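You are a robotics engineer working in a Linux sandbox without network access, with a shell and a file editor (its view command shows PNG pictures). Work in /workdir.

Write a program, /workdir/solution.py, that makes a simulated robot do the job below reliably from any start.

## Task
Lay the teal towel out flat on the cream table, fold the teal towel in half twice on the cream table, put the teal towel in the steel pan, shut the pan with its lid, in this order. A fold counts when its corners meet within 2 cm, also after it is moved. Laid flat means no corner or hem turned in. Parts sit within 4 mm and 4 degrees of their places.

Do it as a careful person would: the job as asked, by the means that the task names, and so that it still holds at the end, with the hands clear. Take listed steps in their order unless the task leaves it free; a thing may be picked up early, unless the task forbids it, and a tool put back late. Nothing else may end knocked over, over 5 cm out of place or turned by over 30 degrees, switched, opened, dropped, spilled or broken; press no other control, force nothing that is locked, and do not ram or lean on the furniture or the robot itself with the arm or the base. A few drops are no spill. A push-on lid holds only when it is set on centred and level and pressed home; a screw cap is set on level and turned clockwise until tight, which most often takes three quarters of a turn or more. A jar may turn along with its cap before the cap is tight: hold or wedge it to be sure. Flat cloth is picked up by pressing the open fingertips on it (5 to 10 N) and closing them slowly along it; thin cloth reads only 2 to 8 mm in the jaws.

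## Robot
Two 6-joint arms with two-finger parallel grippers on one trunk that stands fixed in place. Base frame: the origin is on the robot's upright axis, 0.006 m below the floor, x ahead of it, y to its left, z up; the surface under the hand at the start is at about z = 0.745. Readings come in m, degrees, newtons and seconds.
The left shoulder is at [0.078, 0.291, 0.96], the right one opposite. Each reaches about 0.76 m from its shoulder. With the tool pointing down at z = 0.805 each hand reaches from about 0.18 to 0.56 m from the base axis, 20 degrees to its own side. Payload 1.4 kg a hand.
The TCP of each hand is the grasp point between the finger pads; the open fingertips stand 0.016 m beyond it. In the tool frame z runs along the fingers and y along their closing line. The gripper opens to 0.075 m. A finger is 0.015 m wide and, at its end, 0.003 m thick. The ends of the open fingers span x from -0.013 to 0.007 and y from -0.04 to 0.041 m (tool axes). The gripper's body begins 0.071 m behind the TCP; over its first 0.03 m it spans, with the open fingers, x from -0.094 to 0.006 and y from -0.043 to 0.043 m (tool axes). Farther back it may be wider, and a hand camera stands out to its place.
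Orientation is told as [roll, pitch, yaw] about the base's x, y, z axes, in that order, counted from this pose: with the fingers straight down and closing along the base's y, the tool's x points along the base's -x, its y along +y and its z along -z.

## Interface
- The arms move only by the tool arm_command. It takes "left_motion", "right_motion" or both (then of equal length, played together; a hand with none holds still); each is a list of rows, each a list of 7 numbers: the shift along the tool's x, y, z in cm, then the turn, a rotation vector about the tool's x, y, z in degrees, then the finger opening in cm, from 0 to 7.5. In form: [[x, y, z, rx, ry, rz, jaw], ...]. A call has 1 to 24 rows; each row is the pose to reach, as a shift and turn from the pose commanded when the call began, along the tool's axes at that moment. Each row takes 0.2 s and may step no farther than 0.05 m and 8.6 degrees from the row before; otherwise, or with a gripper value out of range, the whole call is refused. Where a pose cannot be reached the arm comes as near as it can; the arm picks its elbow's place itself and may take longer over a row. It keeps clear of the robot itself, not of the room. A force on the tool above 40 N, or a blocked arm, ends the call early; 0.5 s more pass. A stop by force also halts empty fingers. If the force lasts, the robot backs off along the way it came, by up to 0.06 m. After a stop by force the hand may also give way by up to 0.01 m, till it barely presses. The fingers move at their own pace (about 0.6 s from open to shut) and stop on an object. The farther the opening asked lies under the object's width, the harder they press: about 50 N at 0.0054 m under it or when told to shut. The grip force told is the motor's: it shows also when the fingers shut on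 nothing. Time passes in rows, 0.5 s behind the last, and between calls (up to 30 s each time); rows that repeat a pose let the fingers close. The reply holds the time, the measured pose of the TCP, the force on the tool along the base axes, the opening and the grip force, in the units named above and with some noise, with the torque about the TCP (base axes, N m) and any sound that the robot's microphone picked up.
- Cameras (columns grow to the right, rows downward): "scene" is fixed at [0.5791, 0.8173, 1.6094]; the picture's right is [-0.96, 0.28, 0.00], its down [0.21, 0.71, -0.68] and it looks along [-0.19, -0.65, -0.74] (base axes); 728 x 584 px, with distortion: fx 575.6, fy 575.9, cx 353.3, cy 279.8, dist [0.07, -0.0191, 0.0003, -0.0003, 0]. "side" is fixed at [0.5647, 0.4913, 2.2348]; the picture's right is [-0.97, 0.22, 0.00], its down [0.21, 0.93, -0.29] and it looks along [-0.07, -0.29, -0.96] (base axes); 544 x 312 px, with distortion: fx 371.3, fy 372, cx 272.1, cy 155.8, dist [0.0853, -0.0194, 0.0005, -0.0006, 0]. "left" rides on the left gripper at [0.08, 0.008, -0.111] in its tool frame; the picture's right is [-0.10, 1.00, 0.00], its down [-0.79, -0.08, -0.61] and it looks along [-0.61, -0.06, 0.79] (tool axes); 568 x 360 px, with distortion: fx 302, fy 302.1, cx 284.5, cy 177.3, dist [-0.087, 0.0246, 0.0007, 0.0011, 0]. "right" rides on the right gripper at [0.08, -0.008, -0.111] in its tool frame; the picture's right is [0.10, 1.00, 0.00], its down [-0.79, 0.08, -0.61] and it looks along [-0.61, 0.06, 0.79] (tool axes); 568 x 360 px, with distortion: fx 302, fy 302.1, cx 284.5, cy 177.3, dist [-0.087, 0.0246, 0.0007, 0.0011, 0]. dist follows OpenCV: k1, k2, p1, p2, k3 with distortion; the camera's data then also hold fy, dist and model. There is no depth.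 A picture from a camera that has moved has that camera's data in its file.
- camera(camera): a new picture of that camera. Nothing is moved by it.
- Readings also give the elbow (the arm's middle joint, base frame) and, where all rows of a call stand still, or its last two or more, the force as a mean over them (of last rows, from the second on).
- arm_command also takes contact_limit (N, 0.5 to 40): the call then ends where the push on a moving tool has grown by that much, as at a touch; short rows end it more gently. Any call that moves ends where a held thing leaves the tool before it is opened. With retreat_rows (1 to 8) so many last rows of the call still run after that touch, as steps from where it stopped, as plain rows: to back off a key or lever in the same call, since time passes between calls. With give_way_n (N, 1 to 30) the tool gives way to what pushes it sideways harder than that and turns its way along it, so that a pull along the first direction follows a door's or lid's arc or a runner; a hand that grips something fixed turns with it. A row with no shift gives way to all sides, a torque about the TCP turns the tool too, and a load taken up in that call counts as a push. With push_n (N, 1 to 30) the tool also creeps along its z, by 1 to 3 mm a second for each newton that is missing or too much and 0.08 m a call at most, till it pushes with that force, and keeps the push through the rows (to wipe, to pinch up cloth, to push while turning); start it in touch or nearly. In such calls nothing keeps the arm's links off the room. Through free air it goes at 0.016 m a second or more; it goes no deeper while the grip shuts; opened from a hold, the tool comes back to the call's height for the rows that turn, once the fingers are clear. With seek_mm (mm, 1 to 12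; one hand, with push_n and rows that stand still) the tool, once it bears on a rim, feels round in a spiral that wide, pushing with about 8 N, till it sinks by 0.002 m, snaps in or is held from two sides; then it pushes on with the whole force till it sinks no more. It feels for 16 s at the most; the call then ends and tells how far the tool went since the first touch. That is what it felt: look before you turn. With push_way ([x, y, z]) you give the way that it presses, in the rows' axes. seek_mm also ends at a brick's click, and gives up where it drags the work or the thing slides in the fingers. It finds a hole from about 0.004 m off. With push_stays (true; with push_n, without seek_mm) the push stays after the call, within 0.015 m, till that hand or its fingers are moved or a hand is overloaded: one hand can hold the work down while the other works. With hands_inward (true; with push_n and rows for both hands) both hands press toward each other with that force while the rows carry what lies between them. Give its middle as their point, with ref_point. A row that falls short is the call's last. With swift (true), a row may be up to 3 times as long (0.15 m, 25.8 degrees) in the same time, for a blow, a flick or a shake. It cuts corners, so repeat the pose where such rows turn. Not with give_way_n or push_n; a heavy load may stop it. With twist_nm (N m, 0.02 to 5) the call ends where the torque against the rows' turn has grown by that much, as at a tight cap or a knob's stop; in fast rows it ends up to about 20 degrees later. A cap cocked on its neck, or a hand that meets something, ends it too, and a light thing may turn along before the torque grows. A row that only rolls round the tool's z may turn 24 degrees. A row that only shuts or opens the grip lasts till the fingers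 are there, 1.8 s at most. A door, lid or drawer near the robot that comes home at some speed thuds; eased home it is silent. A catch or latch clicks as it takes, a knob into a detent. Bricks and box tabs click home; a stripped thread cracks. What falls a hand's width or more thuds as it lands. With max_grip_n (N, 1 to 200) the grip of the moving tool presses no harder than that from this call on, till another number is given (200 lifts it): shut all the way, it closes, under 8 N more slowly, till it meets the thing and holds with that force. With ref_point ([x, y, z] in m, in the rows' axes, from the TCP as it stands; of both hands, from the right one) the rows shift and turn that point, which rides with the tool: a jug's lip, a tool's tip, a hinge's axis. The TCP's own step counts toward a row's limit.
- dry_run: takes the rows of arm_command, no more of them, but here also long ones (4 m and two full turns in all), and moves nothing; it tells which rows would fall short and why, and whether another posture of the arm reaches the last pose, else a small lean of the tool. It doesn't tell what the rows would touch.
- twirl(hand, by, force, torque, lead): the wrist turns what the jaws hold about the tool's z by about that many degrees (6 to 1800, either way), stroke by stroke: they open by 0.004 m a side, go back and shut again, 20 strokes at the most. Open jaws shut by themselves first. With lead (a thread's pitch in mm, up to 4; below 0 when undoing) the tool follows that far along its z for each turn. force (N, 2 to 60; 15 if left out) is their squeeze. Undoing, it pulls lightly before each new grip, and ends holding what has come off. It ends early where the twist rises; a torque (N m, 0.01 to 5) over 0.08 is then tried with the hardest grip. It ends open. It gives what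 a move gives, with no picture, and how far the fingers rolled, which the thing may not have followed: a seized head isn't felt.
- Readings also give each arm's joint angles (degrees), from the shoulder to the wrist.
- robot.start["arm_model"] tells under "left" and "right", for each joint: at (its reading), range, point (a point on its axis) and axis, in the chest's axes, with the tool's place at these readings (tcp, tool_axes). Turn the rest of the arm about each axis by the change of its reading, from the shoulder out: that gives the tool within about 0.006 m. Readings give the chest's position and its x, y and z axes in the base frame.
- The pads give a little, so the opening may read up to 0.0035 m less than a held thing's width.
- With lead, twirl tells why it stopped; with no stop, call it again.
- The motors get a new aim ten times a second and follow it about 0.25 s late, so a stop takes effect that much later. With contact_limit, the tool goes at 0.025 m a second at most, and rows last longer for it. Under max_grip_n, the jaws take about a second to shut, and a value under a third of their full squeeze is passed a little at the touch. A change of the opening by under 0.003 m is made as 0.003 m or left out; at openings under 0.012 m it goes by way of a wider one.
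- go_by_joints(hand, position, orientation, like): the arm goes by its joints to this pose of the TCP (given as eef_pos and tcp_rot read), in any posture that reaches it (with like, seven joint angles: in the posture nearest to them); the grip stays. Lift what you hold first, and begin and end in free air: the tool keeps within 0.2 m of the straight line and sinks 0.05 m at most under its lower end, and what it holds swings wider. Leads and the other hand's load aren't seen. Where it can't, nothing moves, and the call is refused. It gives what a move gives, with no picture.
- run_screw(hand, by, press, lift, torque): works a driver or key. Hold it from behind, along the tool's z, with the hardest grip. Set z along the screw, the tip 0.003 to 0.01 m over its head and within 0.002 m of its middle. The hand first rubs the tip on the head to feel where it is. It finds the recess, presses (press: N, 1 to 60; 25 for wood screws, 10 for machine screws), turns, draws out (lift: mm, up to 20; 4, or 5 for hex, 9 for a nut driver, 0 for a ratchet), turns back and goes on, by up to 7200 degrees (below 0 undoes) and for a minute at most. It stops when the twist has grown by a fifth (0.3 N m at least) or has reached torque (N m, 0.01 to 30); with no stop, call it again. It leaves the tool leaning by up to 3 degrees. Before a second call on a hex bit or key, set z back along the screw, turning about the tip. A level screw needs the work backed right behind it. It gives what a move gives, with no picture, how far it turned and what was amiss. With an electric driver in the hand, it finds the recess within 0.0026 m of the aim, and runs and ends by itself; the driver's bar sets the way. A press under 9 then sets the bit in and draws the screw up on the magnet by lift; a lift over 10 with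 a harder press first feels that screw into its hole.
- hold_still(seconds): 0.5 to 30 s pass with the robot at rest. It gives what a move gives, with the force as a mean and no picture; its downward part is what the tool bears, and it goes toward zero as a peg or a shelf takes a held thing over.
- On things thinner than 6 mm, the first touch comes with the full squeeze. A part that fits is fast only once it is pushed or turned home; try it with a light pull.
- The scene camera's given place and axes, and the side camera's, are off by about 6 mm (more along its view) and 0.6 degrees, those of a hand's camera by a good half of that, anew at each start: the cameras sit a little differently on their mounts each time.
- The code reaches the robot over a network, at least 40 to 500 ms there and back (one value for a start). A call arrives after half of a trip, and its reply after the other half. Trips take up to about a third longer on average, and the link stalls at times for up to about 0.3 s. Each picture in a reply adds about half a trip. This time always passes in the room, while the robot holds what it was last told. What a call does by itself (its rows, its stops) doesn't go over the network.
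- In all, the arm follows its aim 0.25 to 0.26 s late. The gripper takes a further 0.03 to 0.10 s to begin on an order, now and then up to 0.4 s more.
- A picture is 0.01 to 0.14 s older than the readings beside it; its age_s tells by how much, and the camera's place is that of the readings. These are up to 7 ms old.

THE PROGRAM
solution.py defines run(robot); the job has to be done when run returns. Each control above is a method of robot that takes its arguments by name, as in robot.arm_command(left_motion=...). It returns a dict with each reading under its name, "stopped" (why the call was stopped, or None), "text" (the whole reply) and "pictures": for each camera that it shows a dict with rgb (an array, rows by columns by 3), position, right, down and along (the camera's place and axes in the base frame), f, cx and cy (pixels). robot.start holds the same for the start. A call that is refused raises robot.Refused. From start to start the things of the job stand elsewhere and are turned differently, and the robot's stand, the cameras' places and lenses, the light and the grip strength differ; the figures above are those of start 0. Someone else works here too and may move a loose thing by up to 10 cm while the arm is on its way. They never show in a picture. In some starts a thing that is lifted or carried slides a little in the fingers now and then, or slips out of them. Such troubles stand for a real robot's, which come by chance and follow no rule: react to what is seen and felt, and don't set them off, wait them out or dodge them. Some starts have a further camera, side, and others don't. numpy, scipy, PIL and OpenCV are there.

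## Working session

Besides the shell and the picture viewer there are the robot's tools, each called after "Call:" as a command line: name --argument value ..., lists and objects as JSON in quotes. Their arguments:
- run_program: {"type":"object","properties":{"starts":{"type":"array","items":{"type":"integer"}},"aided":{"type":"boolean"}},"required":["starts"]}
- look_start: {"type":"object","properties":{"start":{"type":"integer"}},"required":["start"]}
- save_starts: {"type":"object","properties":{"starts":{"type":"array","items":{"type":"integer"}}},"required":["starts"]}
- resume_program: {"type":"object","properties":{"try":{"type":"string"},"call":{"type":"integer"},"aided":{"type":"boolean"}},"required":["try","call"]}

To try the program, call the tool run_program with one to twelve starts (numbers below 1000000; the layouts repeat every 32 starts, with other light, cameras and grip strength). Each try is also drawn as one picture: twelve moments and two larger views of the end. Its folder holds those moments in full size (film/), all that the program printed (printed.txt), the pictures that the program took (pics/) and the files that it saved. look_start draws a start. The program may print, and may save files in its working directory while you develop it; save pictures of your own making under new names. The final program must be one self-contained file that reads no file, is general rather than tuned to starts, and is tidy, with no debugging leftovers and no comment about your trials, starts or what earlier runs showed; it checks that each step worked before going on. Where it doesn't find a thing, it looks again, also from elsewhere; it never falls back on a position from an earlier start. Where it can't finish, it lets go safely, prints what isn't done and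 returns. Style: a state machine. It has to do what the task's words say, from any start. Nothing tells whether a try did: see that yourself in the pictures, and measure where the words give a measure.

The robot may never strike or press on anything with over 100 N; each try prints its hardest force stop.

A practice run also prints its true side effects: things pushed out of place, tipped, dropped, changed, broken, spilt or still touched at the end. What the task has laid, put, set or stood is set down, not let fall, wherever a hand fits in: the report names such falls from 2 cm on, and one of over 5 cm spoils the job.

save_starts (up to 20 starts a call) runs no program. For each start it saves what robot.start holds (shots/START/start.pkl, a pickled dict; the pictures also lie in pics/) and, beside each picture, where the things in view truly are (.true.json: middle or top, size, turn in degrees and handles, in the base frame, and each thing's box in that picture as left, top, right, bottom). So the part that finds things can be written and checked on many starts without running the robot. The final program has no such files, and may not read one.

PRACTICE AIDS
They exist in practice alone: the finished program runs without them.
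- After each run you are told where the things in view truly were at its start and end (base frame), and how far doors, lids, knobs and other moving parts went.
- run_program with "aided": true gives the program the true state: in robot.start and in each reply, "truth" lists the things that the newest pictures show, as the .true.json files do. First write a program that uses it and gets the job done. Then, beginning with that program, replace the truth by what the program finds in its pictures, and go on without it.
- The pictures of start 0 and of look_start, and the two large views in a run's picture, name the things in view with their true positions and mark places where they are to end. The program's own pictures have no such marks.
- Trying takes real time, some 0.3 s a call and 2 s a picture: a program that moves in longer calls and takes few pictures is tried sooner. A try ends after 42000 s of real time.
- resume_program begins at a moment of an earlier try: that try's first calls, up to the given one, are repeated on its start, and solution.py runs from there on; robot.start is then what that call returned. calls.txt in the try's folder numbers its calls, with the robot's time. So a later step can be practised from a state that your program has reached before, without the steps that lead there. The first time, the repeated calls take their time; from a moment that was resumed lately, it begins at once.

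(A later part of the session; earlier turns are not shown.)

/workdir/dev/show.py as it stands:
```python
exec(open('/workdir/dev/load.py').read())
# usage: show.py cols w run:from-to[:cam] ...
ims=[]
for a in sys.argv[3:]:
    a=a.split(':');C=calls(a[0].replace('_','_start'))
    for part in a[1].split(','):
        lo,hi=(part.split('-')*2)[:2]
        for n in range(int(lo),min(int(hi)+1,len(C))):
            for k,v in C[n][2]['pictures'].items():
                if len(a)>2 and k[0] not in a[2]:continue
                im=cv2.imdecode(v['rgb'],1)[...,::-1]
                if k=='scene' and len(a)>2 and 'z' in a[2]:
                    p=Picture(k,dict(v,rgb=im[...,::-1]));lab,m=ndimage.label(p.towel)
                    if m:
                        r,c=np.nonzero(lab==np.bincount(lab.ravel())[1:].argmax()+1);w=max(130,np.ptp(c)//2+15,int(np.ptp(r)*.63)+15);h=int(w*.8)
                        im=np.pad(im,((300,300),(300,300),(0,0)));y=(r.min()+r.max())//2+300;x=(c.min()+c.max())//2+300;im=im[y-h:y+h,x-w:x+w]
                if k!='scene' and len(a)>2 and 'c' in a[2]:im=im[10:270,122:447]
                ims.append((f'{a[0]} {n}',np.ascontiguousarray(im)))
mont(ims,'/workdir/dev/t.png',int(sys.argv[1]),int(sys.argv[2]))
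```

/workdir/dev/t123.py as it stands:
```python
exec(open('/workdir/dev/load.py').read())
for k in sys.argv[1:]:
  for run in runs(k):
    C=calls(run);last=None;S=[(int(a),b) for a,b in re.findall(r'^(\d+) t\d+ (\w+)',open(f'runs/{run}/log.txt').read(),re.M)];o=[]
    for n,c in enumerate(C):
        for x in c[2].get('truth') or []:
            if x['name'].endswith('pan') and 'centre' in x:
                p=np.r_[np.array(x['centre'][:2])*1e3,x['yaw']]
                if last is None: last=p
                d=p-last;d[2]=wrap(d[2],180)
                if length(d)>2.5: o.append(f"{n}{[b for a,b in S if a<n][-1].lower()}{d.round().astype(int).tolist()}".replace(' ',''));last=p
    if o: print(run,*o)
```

```bash
cd /workdir; cat src/75_lid.py; awk '$1>=690 && $1<=795 || /FAILED at (764|791)|STOP 7[0-9][0-9] /' runs/120_start73/log.txt | cut -c1-170
```

```text
# ---------------------------------------------------------------- handling the lid

@dataclass
class LidMove:
    """One hand takes the lid by its knob with this grip and sets it down at the goal."""
    cost: float
    hand: str
    grip: Pose
    goal: Pose


class Lid:
    """Moving the lid about the table and onto the pan."""

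    KNOB_HEIGHT, LIP_HEIGHT, LOW, HIGH = 0.032, 0.008, 0.023, 0.085
    KNOB_WIDTHS = (0.022, 0.036)

    def __init__(self, body, scene, hands):
        self.body, self.scene, self.hands = body, scene, hands
        self.held = None        # the lid's pose in the hand
        self.taken_from = None  # where it lay when it was picked up
        self.parkings = 0       # how often in a row it has been moved aside

    def knob_pose(self, place, yaw, lean):
        return Pose(place.p + UP * self.KNOB_HEIGHT, tool_axes(place.yaw + yaw * DEG, lean * DEG))

    def grips(self, place):
        """How awkward each grip (hand, yaw on the lid, lean; in degrees) is that can be made at a place."""
        found = {}
        for hand, yaw, lean in itertools.product(HANDS, range(0, 360, 15), range(-24, 49, 8)):
            pose = self.knob_pose(place, yaw, lean)
            if (all(self.body.reaches(hand, pose.shifted(UP * rise), 5 * DEG) for rise in (-0.01, 0.04))
                    and self.scene.gap_to_things(pose, JAW_OPEN, ["pan"]) > 0.008):
                sway, roll = np.abs(posture_for(hand, pose)[4:])
                found[hand, yaw, lean] = max(lean, -2 * lean) * DEG + 0.5 * sway + 0.1 * roll + 20 * max(0.0, 0.04 - deck_gap(pose))
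        return found

    def plan(self, place, goal, here, there):
        """The easiest move between two places with these grips; a half turn of the lid makes no difference."""
        moves = [(cost + there[hand, (yaw + flip) % 360, lean] + 0.1 * abs(wrap(goal.yaw + flip * DEG - place.yaw)),
                  hand, yaw, lean, flip)
                 for (hand, yaw, lean), cost in here.items() for flip in (0, 180) if (hand, (yaw + flip) % 360, lean) in there]
        if not moves:
            return None
        cost, hand, yaw, lean, flip = min(moves)
        return LidMove(cost, hand, self.knob_pose(place, yaw, lean), level_pose(goal.p, goal.p[2], goal.yaw + flip * DEG))

    def plan_parking(self, site, towel):
        """A move that takes the lid away from the site; None if it is as well placed as it can be."""
        scene, lid = self.scene, self.scene.places["lid"]
        centre, size, angle = cv2.minAreaRect((1000 * towel.cells).astype(np.float32))
        heap = (level_pose(np.array(centre) / 1000, 0, angle * DEG), np.array(size) / 2000)

        def costs(centres, twist):
            rim = centres[:, None] + border((0, 0), lid.yaw + twist, OUTER_HALF)
            to_site, to_edge = outside(site, TOWEL_HALF, rim).min(axis=1), -outside(scene.table, TABLE_HALF, rim).max(axis=1)
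            lacks = [(4, 0.025 - to_site), (1, 0.11 - to_site), (1.5, 0.015 - to_edge), (10, -0.04 - to_edge),
                     (0.05, length(centres - lid.p[:2])), (0.3, length(centres - SHOULDER["left"][:2]) - 0.43)]
            free = np.minimum(outside(*heap, rim), outside(scene.places["pan"], OUTER_HALF, rim)).min(axis=1) > 0.01
            return sum(weight * np.maximum(lack, 0) for weight, lack in lacks) + 0.02 * abs(twist), free

        grid = plan_grid(SHOULDER["left"], 0, 0.64, 0.015).reshape(-1, 2)
        grid = grid[(length(grid - SHOULDER["left"][:2]) < 0.62) & (outside(scene.table, TABLE_HALF, grid) < -0.07)]
        options = []
        for twist in np.arange(-90, 90, 7.5) * DEG:
            cost, free = costs(grid, twist)
            options += [(value, *point, twist) for value, point in zip(cost[free], grid[free])]
        as_it_is, here = costs(lid.p[None, :2], 0.0)[0][0], self.grips(lid)
        for cost, x, y, twist in sorted(options)[:160:4]:
            if cost > as_it_is - 0.035 * 2 ** self.parkings:
                break
            goal = level_pose((x, y), scene.table_z, lid.yaw + twist)
            move = self.plan(lid, goal, here, self.grips(goal))
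            if move:
                self.parkings += 1
                return move
        self.parkings = 0
        return None

    def seat(self):
        """Where the lid is when it shuts the pan."""
        return self.scene.places["pan"].shifted(UP * (FRAMES["pan"].height - self.LIP_HEIGHT))

    def plan_to_pan(self):
        lid = self.scene.places["lid"]
        return self.plan(lid, self.seat(), self.grips(lid), self.grips(self.seat()))

    def plan_relay(self, direct):
        """A move to between the hands that makes the move onto the pan easier than that one; None if there is none."""
        scene, lid, seat = self.scene, self.scene.places["lid"], self.seat()
        centres = plan_grid((0.45, 0.05), 0, 0.3, 0.01).reshape(-1, 2)
        here, on_pan = self.grips(lid), self.grips(seat)
        options = []
        for yaw in seat.yaw + np.arange(0, 180, 15) * DEG:
            rim = centres[:, None] + border((0, 0), yaw, OUTER_HALF)
            free = centres[(outside(seat, OUTER_HALF, centres) > 0.21) & (centres[:, 0] > 0.36)
                           & (outside(scene.table, TABLE_HALF, rim).max(axis=1) < 0)]
            goal = level_pose(free[length(free - [0.3, -0.02]).argmin()], scene.table_z, yaw)
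            there = self.grips(goal)
            first, second = self.plan(lid, goal, here, there), self.plan(goal, seat, there, on_pan)
            if first and (direct is None or second and second.cost < direct.cost - 0.35):
                options.append((first.cost + 3 * (second.cost if second else 10), first))
        return min(options, key=lambda option: option[0], default=(0, None))[1]

    def look_from_above(self, hand, grip, name, place):
        """A thing's place as seen from just above a grip on it, where the arm errs as it will at the grip."""
        body, known = self.body, self.scene.places[name]
        above = body.reaching_pose(hand, grip.to_base(TIP - [0, 0, 0.08]) + UP * 0.02, grip.axes)
        body.travel({hand: posture_for(hand, above), OTHER[hand]: rest_posture(OTHER[hand], 40 * DEG)}, JAW_OPEN)
        if not self.scene.locate(name, [body.look(hand)]):
            self.scene.find(name)
            body.go_to(hand, above)
        seen = self.scene.places[name]
        if length(seen.p - known.p) > 0.02:
            raise StepFailed(f"the {name} has been moved")
        return level_pose(seen.p, place.p[2], place.yaw + wrap(seen.yaw - place.yaw, np.pi))

    def grasp(self, hand, grip):
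        body = self.body
        body.sink(hand, grip, 0.065, (0.045, 0.025, 0.01, 0.0))
        body.play({hand: [(None, 0.035), (None, 0.0), (None, 0.0)]}, max_grip_n=50)
        if not self.KNOB_WIDTHS[0] < body.opening(hand) < self.KNOB_WIDTHS[1]:
            self.release(hand)
            raise StepFailed("the fingers missed the lid's knob")

    def take(self, move):
        """Grip the knob and lift the lid a little."""
        body, hand, known = self.body, move.hand, self.scene.places["lid"]
        lid = self.look_from_above(hand, move.grip, "lid", known)
        self.grasp(hand, move.grip.shifted(lid.p - known.p))
        self.held, self.taken_from = body.pose(hand).inverse() @ lid, lid
        self.held.p[1] = 0.0
        self.hands.guide({hand: [body.aimed_pose(hand).shifted(UP * self.LOW)]}, 0.3)

    def check_hold(self, hand):
        """See by the hand's camera whether the lid has turned in the fingers."""
        picture, pose = self.body.look(hand), self.body.pose(hand)
        guess = pose @ self.held
        fits = [refine_place([picture], "lid", guess @ level_pose((0, 0), 0, twist * DEG), (14, 8, 4, 3), free=True)
                for twist in (0, -7, 7)]
        place, share = max(fits, key=lambda fit: fit[1])
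        dbg_lid("in_hand", place, share, guess)
        if share > self.scene.LIKELY:
            self.held = self.held @ level_pose((0, 0), 0, wrap(place.yaw - guess.yaw))

    def gap_to_robot(self, place):
        return box_gap(at_height(border(place.p, place.yaw, OUTER_HALF), place.p[2] + 0.01), 0, DECK)

    def swing(self, hand, goal, height):
        """Carry the lid level to over the goal, at that height over the table."""
        body, grip = self.body, self.held.inverse()
        start = body.aimed_pose(hand) @ self.held
        ends = [posture_for(hand, place @ grip) for place in (start, goal)]
        rough = (ends[1][0] - ends[1][5]) - (ends[0][0] - ends[0][5])
        twist = rough + wrap(goal.yaw - start.yaw - rough)
        poses = []
        for share in np.linspace(0, 1, 12):
            pose = level_pose(start.p + share * (goal.p - start.p), self.scene.table_z + height, start.yaw + share * twist) @ grip
            outward = unit(at_height(pose.p - SHOULDER[hand], 0))
            detours = (pose.shifted(outward * way) for way in sorted(np.arange(-0.1, 0.2, 0.01), key=abs))
            poses.append(next((p for p in detours if body.reaches(hand, p) and self.gap_to_robot(p @ self.held) > 0.012), pose))
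        self.hands.guide({hand: poses}, 0.5)

    def release(self, hand):
        self.open_gently(hand)
        self.rise(hand)

    def open_gently(self, hand):
        self.body.play({hand: [(None, self.body.opening(hand) + 0.006), (None, 0.06), (None, 0.06)]})

    def rise(self, hand):
        for way in (0.05, 0.06):
            pose = self.body.aimed_pose(hand)
            self.body.move({hand: [(self.body.reaching_pose(hand, pose.to_base(TIP) + UP * way, pose.axes), None)]}, 0.4)

    def set_down(self, hand, goal, height):
        self.swing(hand, goal, height)
        self.scene.places["lid"] = goal
        self.body.play({hand: [(goal.shifted(-0.003 * UP) @ self.held.inverse(), None)]}, 0.15)
        self.release(hand)

    def shift(self, move):
        """Move the lid to another place on the table."""
        self.take(move)
        self.set_down(move.hand, move.goal, self.LOW)

    def put_back(self, hand):
        if self.held is not None:
            self.set_down(hand, self.taken_from, self.HIGH)

    def lies_on_table(self):
        """Whether the lid is seen beside the pan, near its last place."""
        scene, centre = self.scene, self.scene.places["lid"].p
        if not scene.locate("lid", [scene.view(scene.nearer_hand(centre), centre, 0.45)]):
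            return False
        lid = scene.places["lid"]
        return outside(scene.places["pan"], OUTER_HALF, border(lid.p, lid.yaw, OUTER_HALF)).min() > -0.01

    def knob_over_pan(self):
        """The knob's place if the lid lies on the pan or leans on it, else None."""
        pan = self.scene.places["pan"]
        pictures = self.scene.tour("right", [(self.seat().p, 3)]) + [self.scene.view("right", pan.p, 0.45)]
        knob = find_knob(pictures, pan.p, pan.p[2] + np.arange(0.03, 0.115, 0.005))
        return knob if knob is not None and knob[2] > pan.p[2] + 0.048 else None

    def take_off(self, knob, spot):
        """Take a lid that lies askew to this spot of the table, which sets it level."""
        body, hand = self.body, "right"
        grip = body.reaching_pose(hand, knob - 0.018 * UP, tool_axes(bearing(knob - SHOULDER[hand])))
        body.go_to(hand, grip.shifted(0.1 * UP), JAW_OPEN)
        self.grasp(hand, grip)
        self.held, self.taken_from = None, None
        high = self.scene.table_z + 0.15
        self.hands.carry({hand: [at_height(knob, high), at_height(spot, high), at_height(spot, self.scene.table_z + 0.014)]}, 0.3)
        self.scene.places["lid"] = level_pose(spot, self.scene.table_z, 0)
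        self.release(hand)

    def bear_down(self, hand, force, strokes):
        """Push the lid down through strokes (x, y, twist); gives the height at which it ends."""
        pose = self.body.aimed_pose(hand)
        rows = [(pose @ self.held @ level_pose((x, y), 0, twist) @ self.held.inverse(), None) for x, y, twist in strokes]
        self.body.play({hand: rows}, 0.1, push_n=force, push_way=(-pose.axes[2]).tolist())
        if not self.body.holds(hand):
            raise StepFailed("the lid slipped out of the fingers")
        return self.body.pose(hand).p[2]

    def rest(self, hand, place):
        """Set the lid on the pan's rim, over that place; gives the height at which it rests."""
        self.body.sink(hand, place @ self.held.inverse(), None, self.LIP_HEIGHT + np.array([0.012, 0.004, -0.004]))
        return self.bear_down(hand, 3, [(0, 0, 0)] * 7)

    def slide_home(self, hand, seat, way, on_rim):
        """From short of its seat, rub the lid sideways until its lip sinks between the long walls; then slide it along."""
        self.hands.ease_off(hand, on_rim + 0.012)
        sunk = on_rim - self.rest(hand, seat @ level_pose((0, -way * 0.016), 0, 0))
        for beat in (3, 4, 5, 6):
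            if sunk < 0.003 or beat == 3:
                sunk = on_rim - self.bear_down(hand, 3, [((0.011 + 0.002 * beat) * np.sin(phase), 0, beat * DEG * np.sin(beat * phase))
                                                         for phase in np.arange(1, 17) * np.pi / 8])
                dbg_rel("rub", sunk, seat)
        deep_steps = 0
        for step in range(12):
            if deep_steps < 4:
                sunk = on_rim - self.bear_down(hand, 3, [(0.002 * (-1) ** step, way * 0.002, 0), (0, way * 0.004, 0)])
                deep_steps += sunk > 0.0063
        dbg_rel("slid", sunk, seat)
        strain = (self.body.aimed_pose(hand).p - self.body.pose(hand).p) @ seat.axes
        self.bear_down(hand, 15, [(*-strain[:2], 0)] * 6)
        self.bear_down(hand, 3, [(0, 0, 0)] * 6)

    def feel_glass(self, hand, grip):
        """Let go of the knob and press the fingertips on the glass around it; gives the height at which they stop.

        With the knob in the fingers, the play in the joints blurs this height too much.
        """
        body, jaw = self.body, 0.06
        self.open_gently(hand)
        self.hands.ease_off(hand, grip.p[2] + 0.03, jaw)
        body.sink(hand, grip, jaw, (0.04, 0.02, 0.008, -0.004))
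        body.play({hand: [(None, jaw)] * 12}, push_n=8, push_way=(-grip.axes[2]).tolist())
        height = body.pose(hand).p[2]
        self.hands.ease_off(hand, grip.p[2] + 0.045, jaw)
        return height

    def shut(self, move):
        """Rest the lid askew on the pan to feel its height there, then work it in until it is lower by its lip."""
        body, hand = self.body, move.hand
        seat = self.look_from_above(hand, move.goal @ self.scene.places["lid"].inverse() @ move.grip, "pan", move.goal)
        self.take(move)
        if self.scene.has_moved("pan"):
            raise StepFailed("the pan has been moved")
        self.swing(hand, seat, self.HIGH)
        askew = max((seat @ level_pose((0, 0), 0, twist * DEG) for twist in (-12, 12)),
                    key=lambda place: min(slack(posture_for(hand, place @ self.held.inverse())), 20 * self.gap_to_robot(place)))
        on_rim, probe = self.rest(hand, askew), seat @ self.held.inverse()
        grip = Pose(body.pose(hand).p, (askew @ self.held.inverse()).axes)
        glass = self.feel_glass(hand, Pose(at_height(grip.p, probe.p[2] + self.LIP_HEIGHT), probe.axes))
        dbg_rel("glass", glass - self.scene.table_z, seat)
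        for way in (1, -1, 1, -1):
            self.grasp(hand, grip)
            self.check_hold(hand)
            self.slide_home(hand, seat, way, on_rim)
            grip = Pose(at_height(body.pose(hand).p, probe.p[2]), (seat @ self.held.inverse()).axes)
            sunk = glass - self.feel_glass(hand, Pose(grip.p, probe.axes))
            dbg_rel("felt", sunk, seat)
            if 0.006 < sunk < 0.012:
                self.rise(hand)
                return
        self.grasp(hand, grip)
        raise StepFailed("the lid didn't sink into the pan")
     690 stacks [14, 17, 20] [0, 0, 0] [9, 9, 11]
     690 stack 17n0l-c0 true 22 [[1, 0], [-1, 0], [-12, -5], [-8, -19]]
690 t1242 FETCH_LID 
     692 locate left True 0.94 moved 3 lid err [-1, 3, 0] 0.3
     694 locate left True 0.92 moved 4 lid err [3, 1, 0] 0.2
705 t1273 FETCH_LID 
     708 locate right True 0.92 moved 12 lid err [-3, 5, 0] -0.5
708 t1279 SHUT_PAN 
     711 locate right True 0.91 moved 2 pan err [-4, 3, 0] 0.1
     713 locate right True 0.97 moved 2 pan err [-2, 2, 0] 0.4
     715 locate right True 0.80 moved 3 lid err [-1, 4, 0] -1.0
     722 locate scene False 0.31 moved 0 pan err [-2, 2, 0] 0.4
     737 glass 0.0869 [-19, -35, 50] -17 t0
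     743 in_hand lid err [-11, 13, 11] -0.1 tilt 1.1/0 share 0.83 z 71 guess lid err [-1, 3, 17] 5.5
     751 rub -0.0038 [-17, -38, 51] -15 t1
     754 rub -0.0048 [-21, -33, 51] -17 t1
     757 rub -0.0058 [-22, -31, 52] -19 t1
     761 rub -0.0053 [-18, -27, 50] -22 t0
   FAILED at 764 bear_down:1989 < slide_home:2009 < shut:2047 < shut_pan:2566
764 t1383 RECOVER [0.6]
770 t1394 FREE_LID 
     772 locate right False 0.01 moved 0 lid err [266, 526, -60] 23.0
     782 knob 0.44 [0.0912, -0.5848, 0.8244]
   STOP 791 row 2 (right hand): the force on the tool passed its limit at 49 N (the readings are from
   FAILED at 791 guide:1523 < carry:1502 < take_off:1979 < free_lid:2584
791 t1448 RECOVER [34.2]
```

```bash
cd /workdir; python3 dev/t123.py 120 | grep "205\|105\|73" | cut -c1-900; sed -n '/^352 t/,/^640 t/p' runs/120_start205/log.txt | cut -c1-120 | head -64; python3 dev/show.py 3 560 120_73:711-743 120_205:352-395 2>&1 | tail -3
```

```text
120_start105 956shut_pan[-2,3,-1]
120_start205 397shut_pan[1,3,-2] 403shut_pan[2,2,0] 405shut_pan[3,2,-1] 407shut_pan[3,4,0] 408shut_pan[2,2,0] 409shut_pan[2,3,0] 410shut_pan[2,2,0] 411shut_pan[2,2,0] 413shut_pan[18,11,0] 438shut_pan[-6,4,-2] 441shut_pan[-3,0,0] 445shut_pan[-3,0,-1] 447shut_pan[5,-5,2] 448shut_pan[-8,4,-2] 463shut_pan[11,-3,1] 503shut_pan[20,13,0] 526shut_pan[-3,-2,0] 530shut_pan[-2,2,-1] 545shut_pan[-2,-2,0] 549shut_pan[19,-3,2] 571recover[-19,15,3]
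352 t617 SHUT_PAN 
     355 locate right True 0.90 moved 1 pan err [-2, 1, 1] 0.3
     357 locate right True 1.00 moved 3 pan err [-3, -1, 1] 0.0
     359 locate right True 0.93 moved 10 lid err [-1, 7, 1] 0.2
     382 glass 0.0862 [4, 3, 50] -14 t0
     388 in_hand lid err [-19, -11, 4] 4.7 tilt 1.7/0 share 0.79 z 63 guess lid err [0, 0, 2] 2.1
     396 rub 0.0016 [13, -6, 50] -4 t2
     399 rub 0.0044 [12, 2, 47] 0 t2
     412 slid 0.004 [21, 1, 47] 0 t2
     426 felt 0.0018 [32, 0, 47] 0 t2
     432 in_hand lid err [-21, 21, 14] 7.7 tilt 1.7/2 share 0.27 z 70 guess lid err [2, 1, 5] 2.6
     440 rub 0.0001 [-2, -17, 47] 1 t2
     443 rub 0.0019 [0, -9, 47] 0 t2
     446 rub 0.0021 [1, -7, 46] 1 t2
     449 rub 0.0029 [1, -5, 46] 0 t2
     462 slid 0.0022 [-3, -36, 47] 1 t2
     475 felt 0.0041 [0, -6, 46] 0 t2
     481 in_hand lid err [-4, 67, 11] -6.0 tilt 5.1/2 share 0.24 z 65 guess lid err [2, 1, -3] 5.1
     489 rub 0.006 [2, -39, 50] 0 t0
     502 slid 0.0092 [12, -2, 47] 0 t2
     516 felt 0.0015 [24, -1, 47] 0 t2
     522 in_hand lid err [52, 92, 14] -6.4 tilt 6.0/2 share 0.08 z 70 guess lid err [8, 0, 4] 4.1
     532 rub 0.0025 [-3, -37, 47] 0 t2
     535 rub 0.0033 [-2, -30, 47] 0 t2
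     548 slid 0.0032 [-4, -58, 47] 1 t2
     562 felt 0.004 [0, -20, 47] 0 t2
   FAILED at 567 shut:2055 < shut_pan:2566
SHUT_PAN: the lid didn't sink into the pan
567 t923 RECOVER [30.8]
579 t949 FREE_LID 
     581 locate left True 0.86 moved 3 lid err [-2, -3, 1] 0.4
581 t953 FETCH_LID 
     583 locate left True 0.90 moved 2 lid err [-1, -1, 1] 0.6
583 t955 SHUT_PAN 
     586 locate right True 0.92 moved 74 pan err [-2, 3, 1] 0.4
586 t963 FETCH_LID 
     588 locate left True 0.87 moved 2 lid err [-3, -2, 1] 0.5
     590 locate left True 0.96 moved 1 lid err [-2, -3, 1] 0.6
601 t988 FETCH_LID 
     603 locate left True 0.84 moved 1 lid err [-1, -1, 1] 0.7
     605 locate left True 0.94 moved 2 lid err [-3, -2, 1] 0.4
616 t1013 FETCH_LID 
     618 locate left True 0.82 moved 5 lid err [-1, 0, 1] 0.6
     620 locate left True 0.92 moved 3 lid err [-3, -3, 1] 0.3
631 t1038 FETCH_LID 
     633 locate left True 0.86 moved 4 lid err [-2, -1, 1] 0.5
     635 locate left True 0.94 moved 3 lid err [-2, -4, 1] 0.4
646 t1063 FETCH_LID 
     648 locate left True 0.84 moved 3 lid err [-2, -1, 1] 0.5
     650 locate left True 0.92 moved 2 lid err [-2, -3, 1] 0.4
661 t1088 FETCH_LID 
     663 locate left True 0.81 moved 5 lid err [-1, -3, 1] 0.4
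     665 locate left True 0.94 moved 2 lid err [-3, -4, 1] 0.2
676 t1113 FETCH_LID 
     678 locate left True 0.84 moved 6 lid err [-4, -1, 1] 0.4
     680 locate left True 0.96 moved 3 lid err [-3, -3, 1] 0.3
691 t1137 FETCH_LID 
     693 locate left True 0.85 moved 2 lid err [-2, -1, 1] 0.3
     695 locate left True 0.94 moved 2 lid err [-2, -3, 1] -0.2
706 t1161 FETCH_LID 
     708 locate left True 0.83 moved 3 lid err [-1, 0, 1] 0.6
     710 locate left True 0.94 moved 3 lid err [-2, -3, 1] 0.5
721 t1186 FETCH_LID 
     723 locate left True 0.83 moved 3 lid err [-2, -1, 1] 0.5
```

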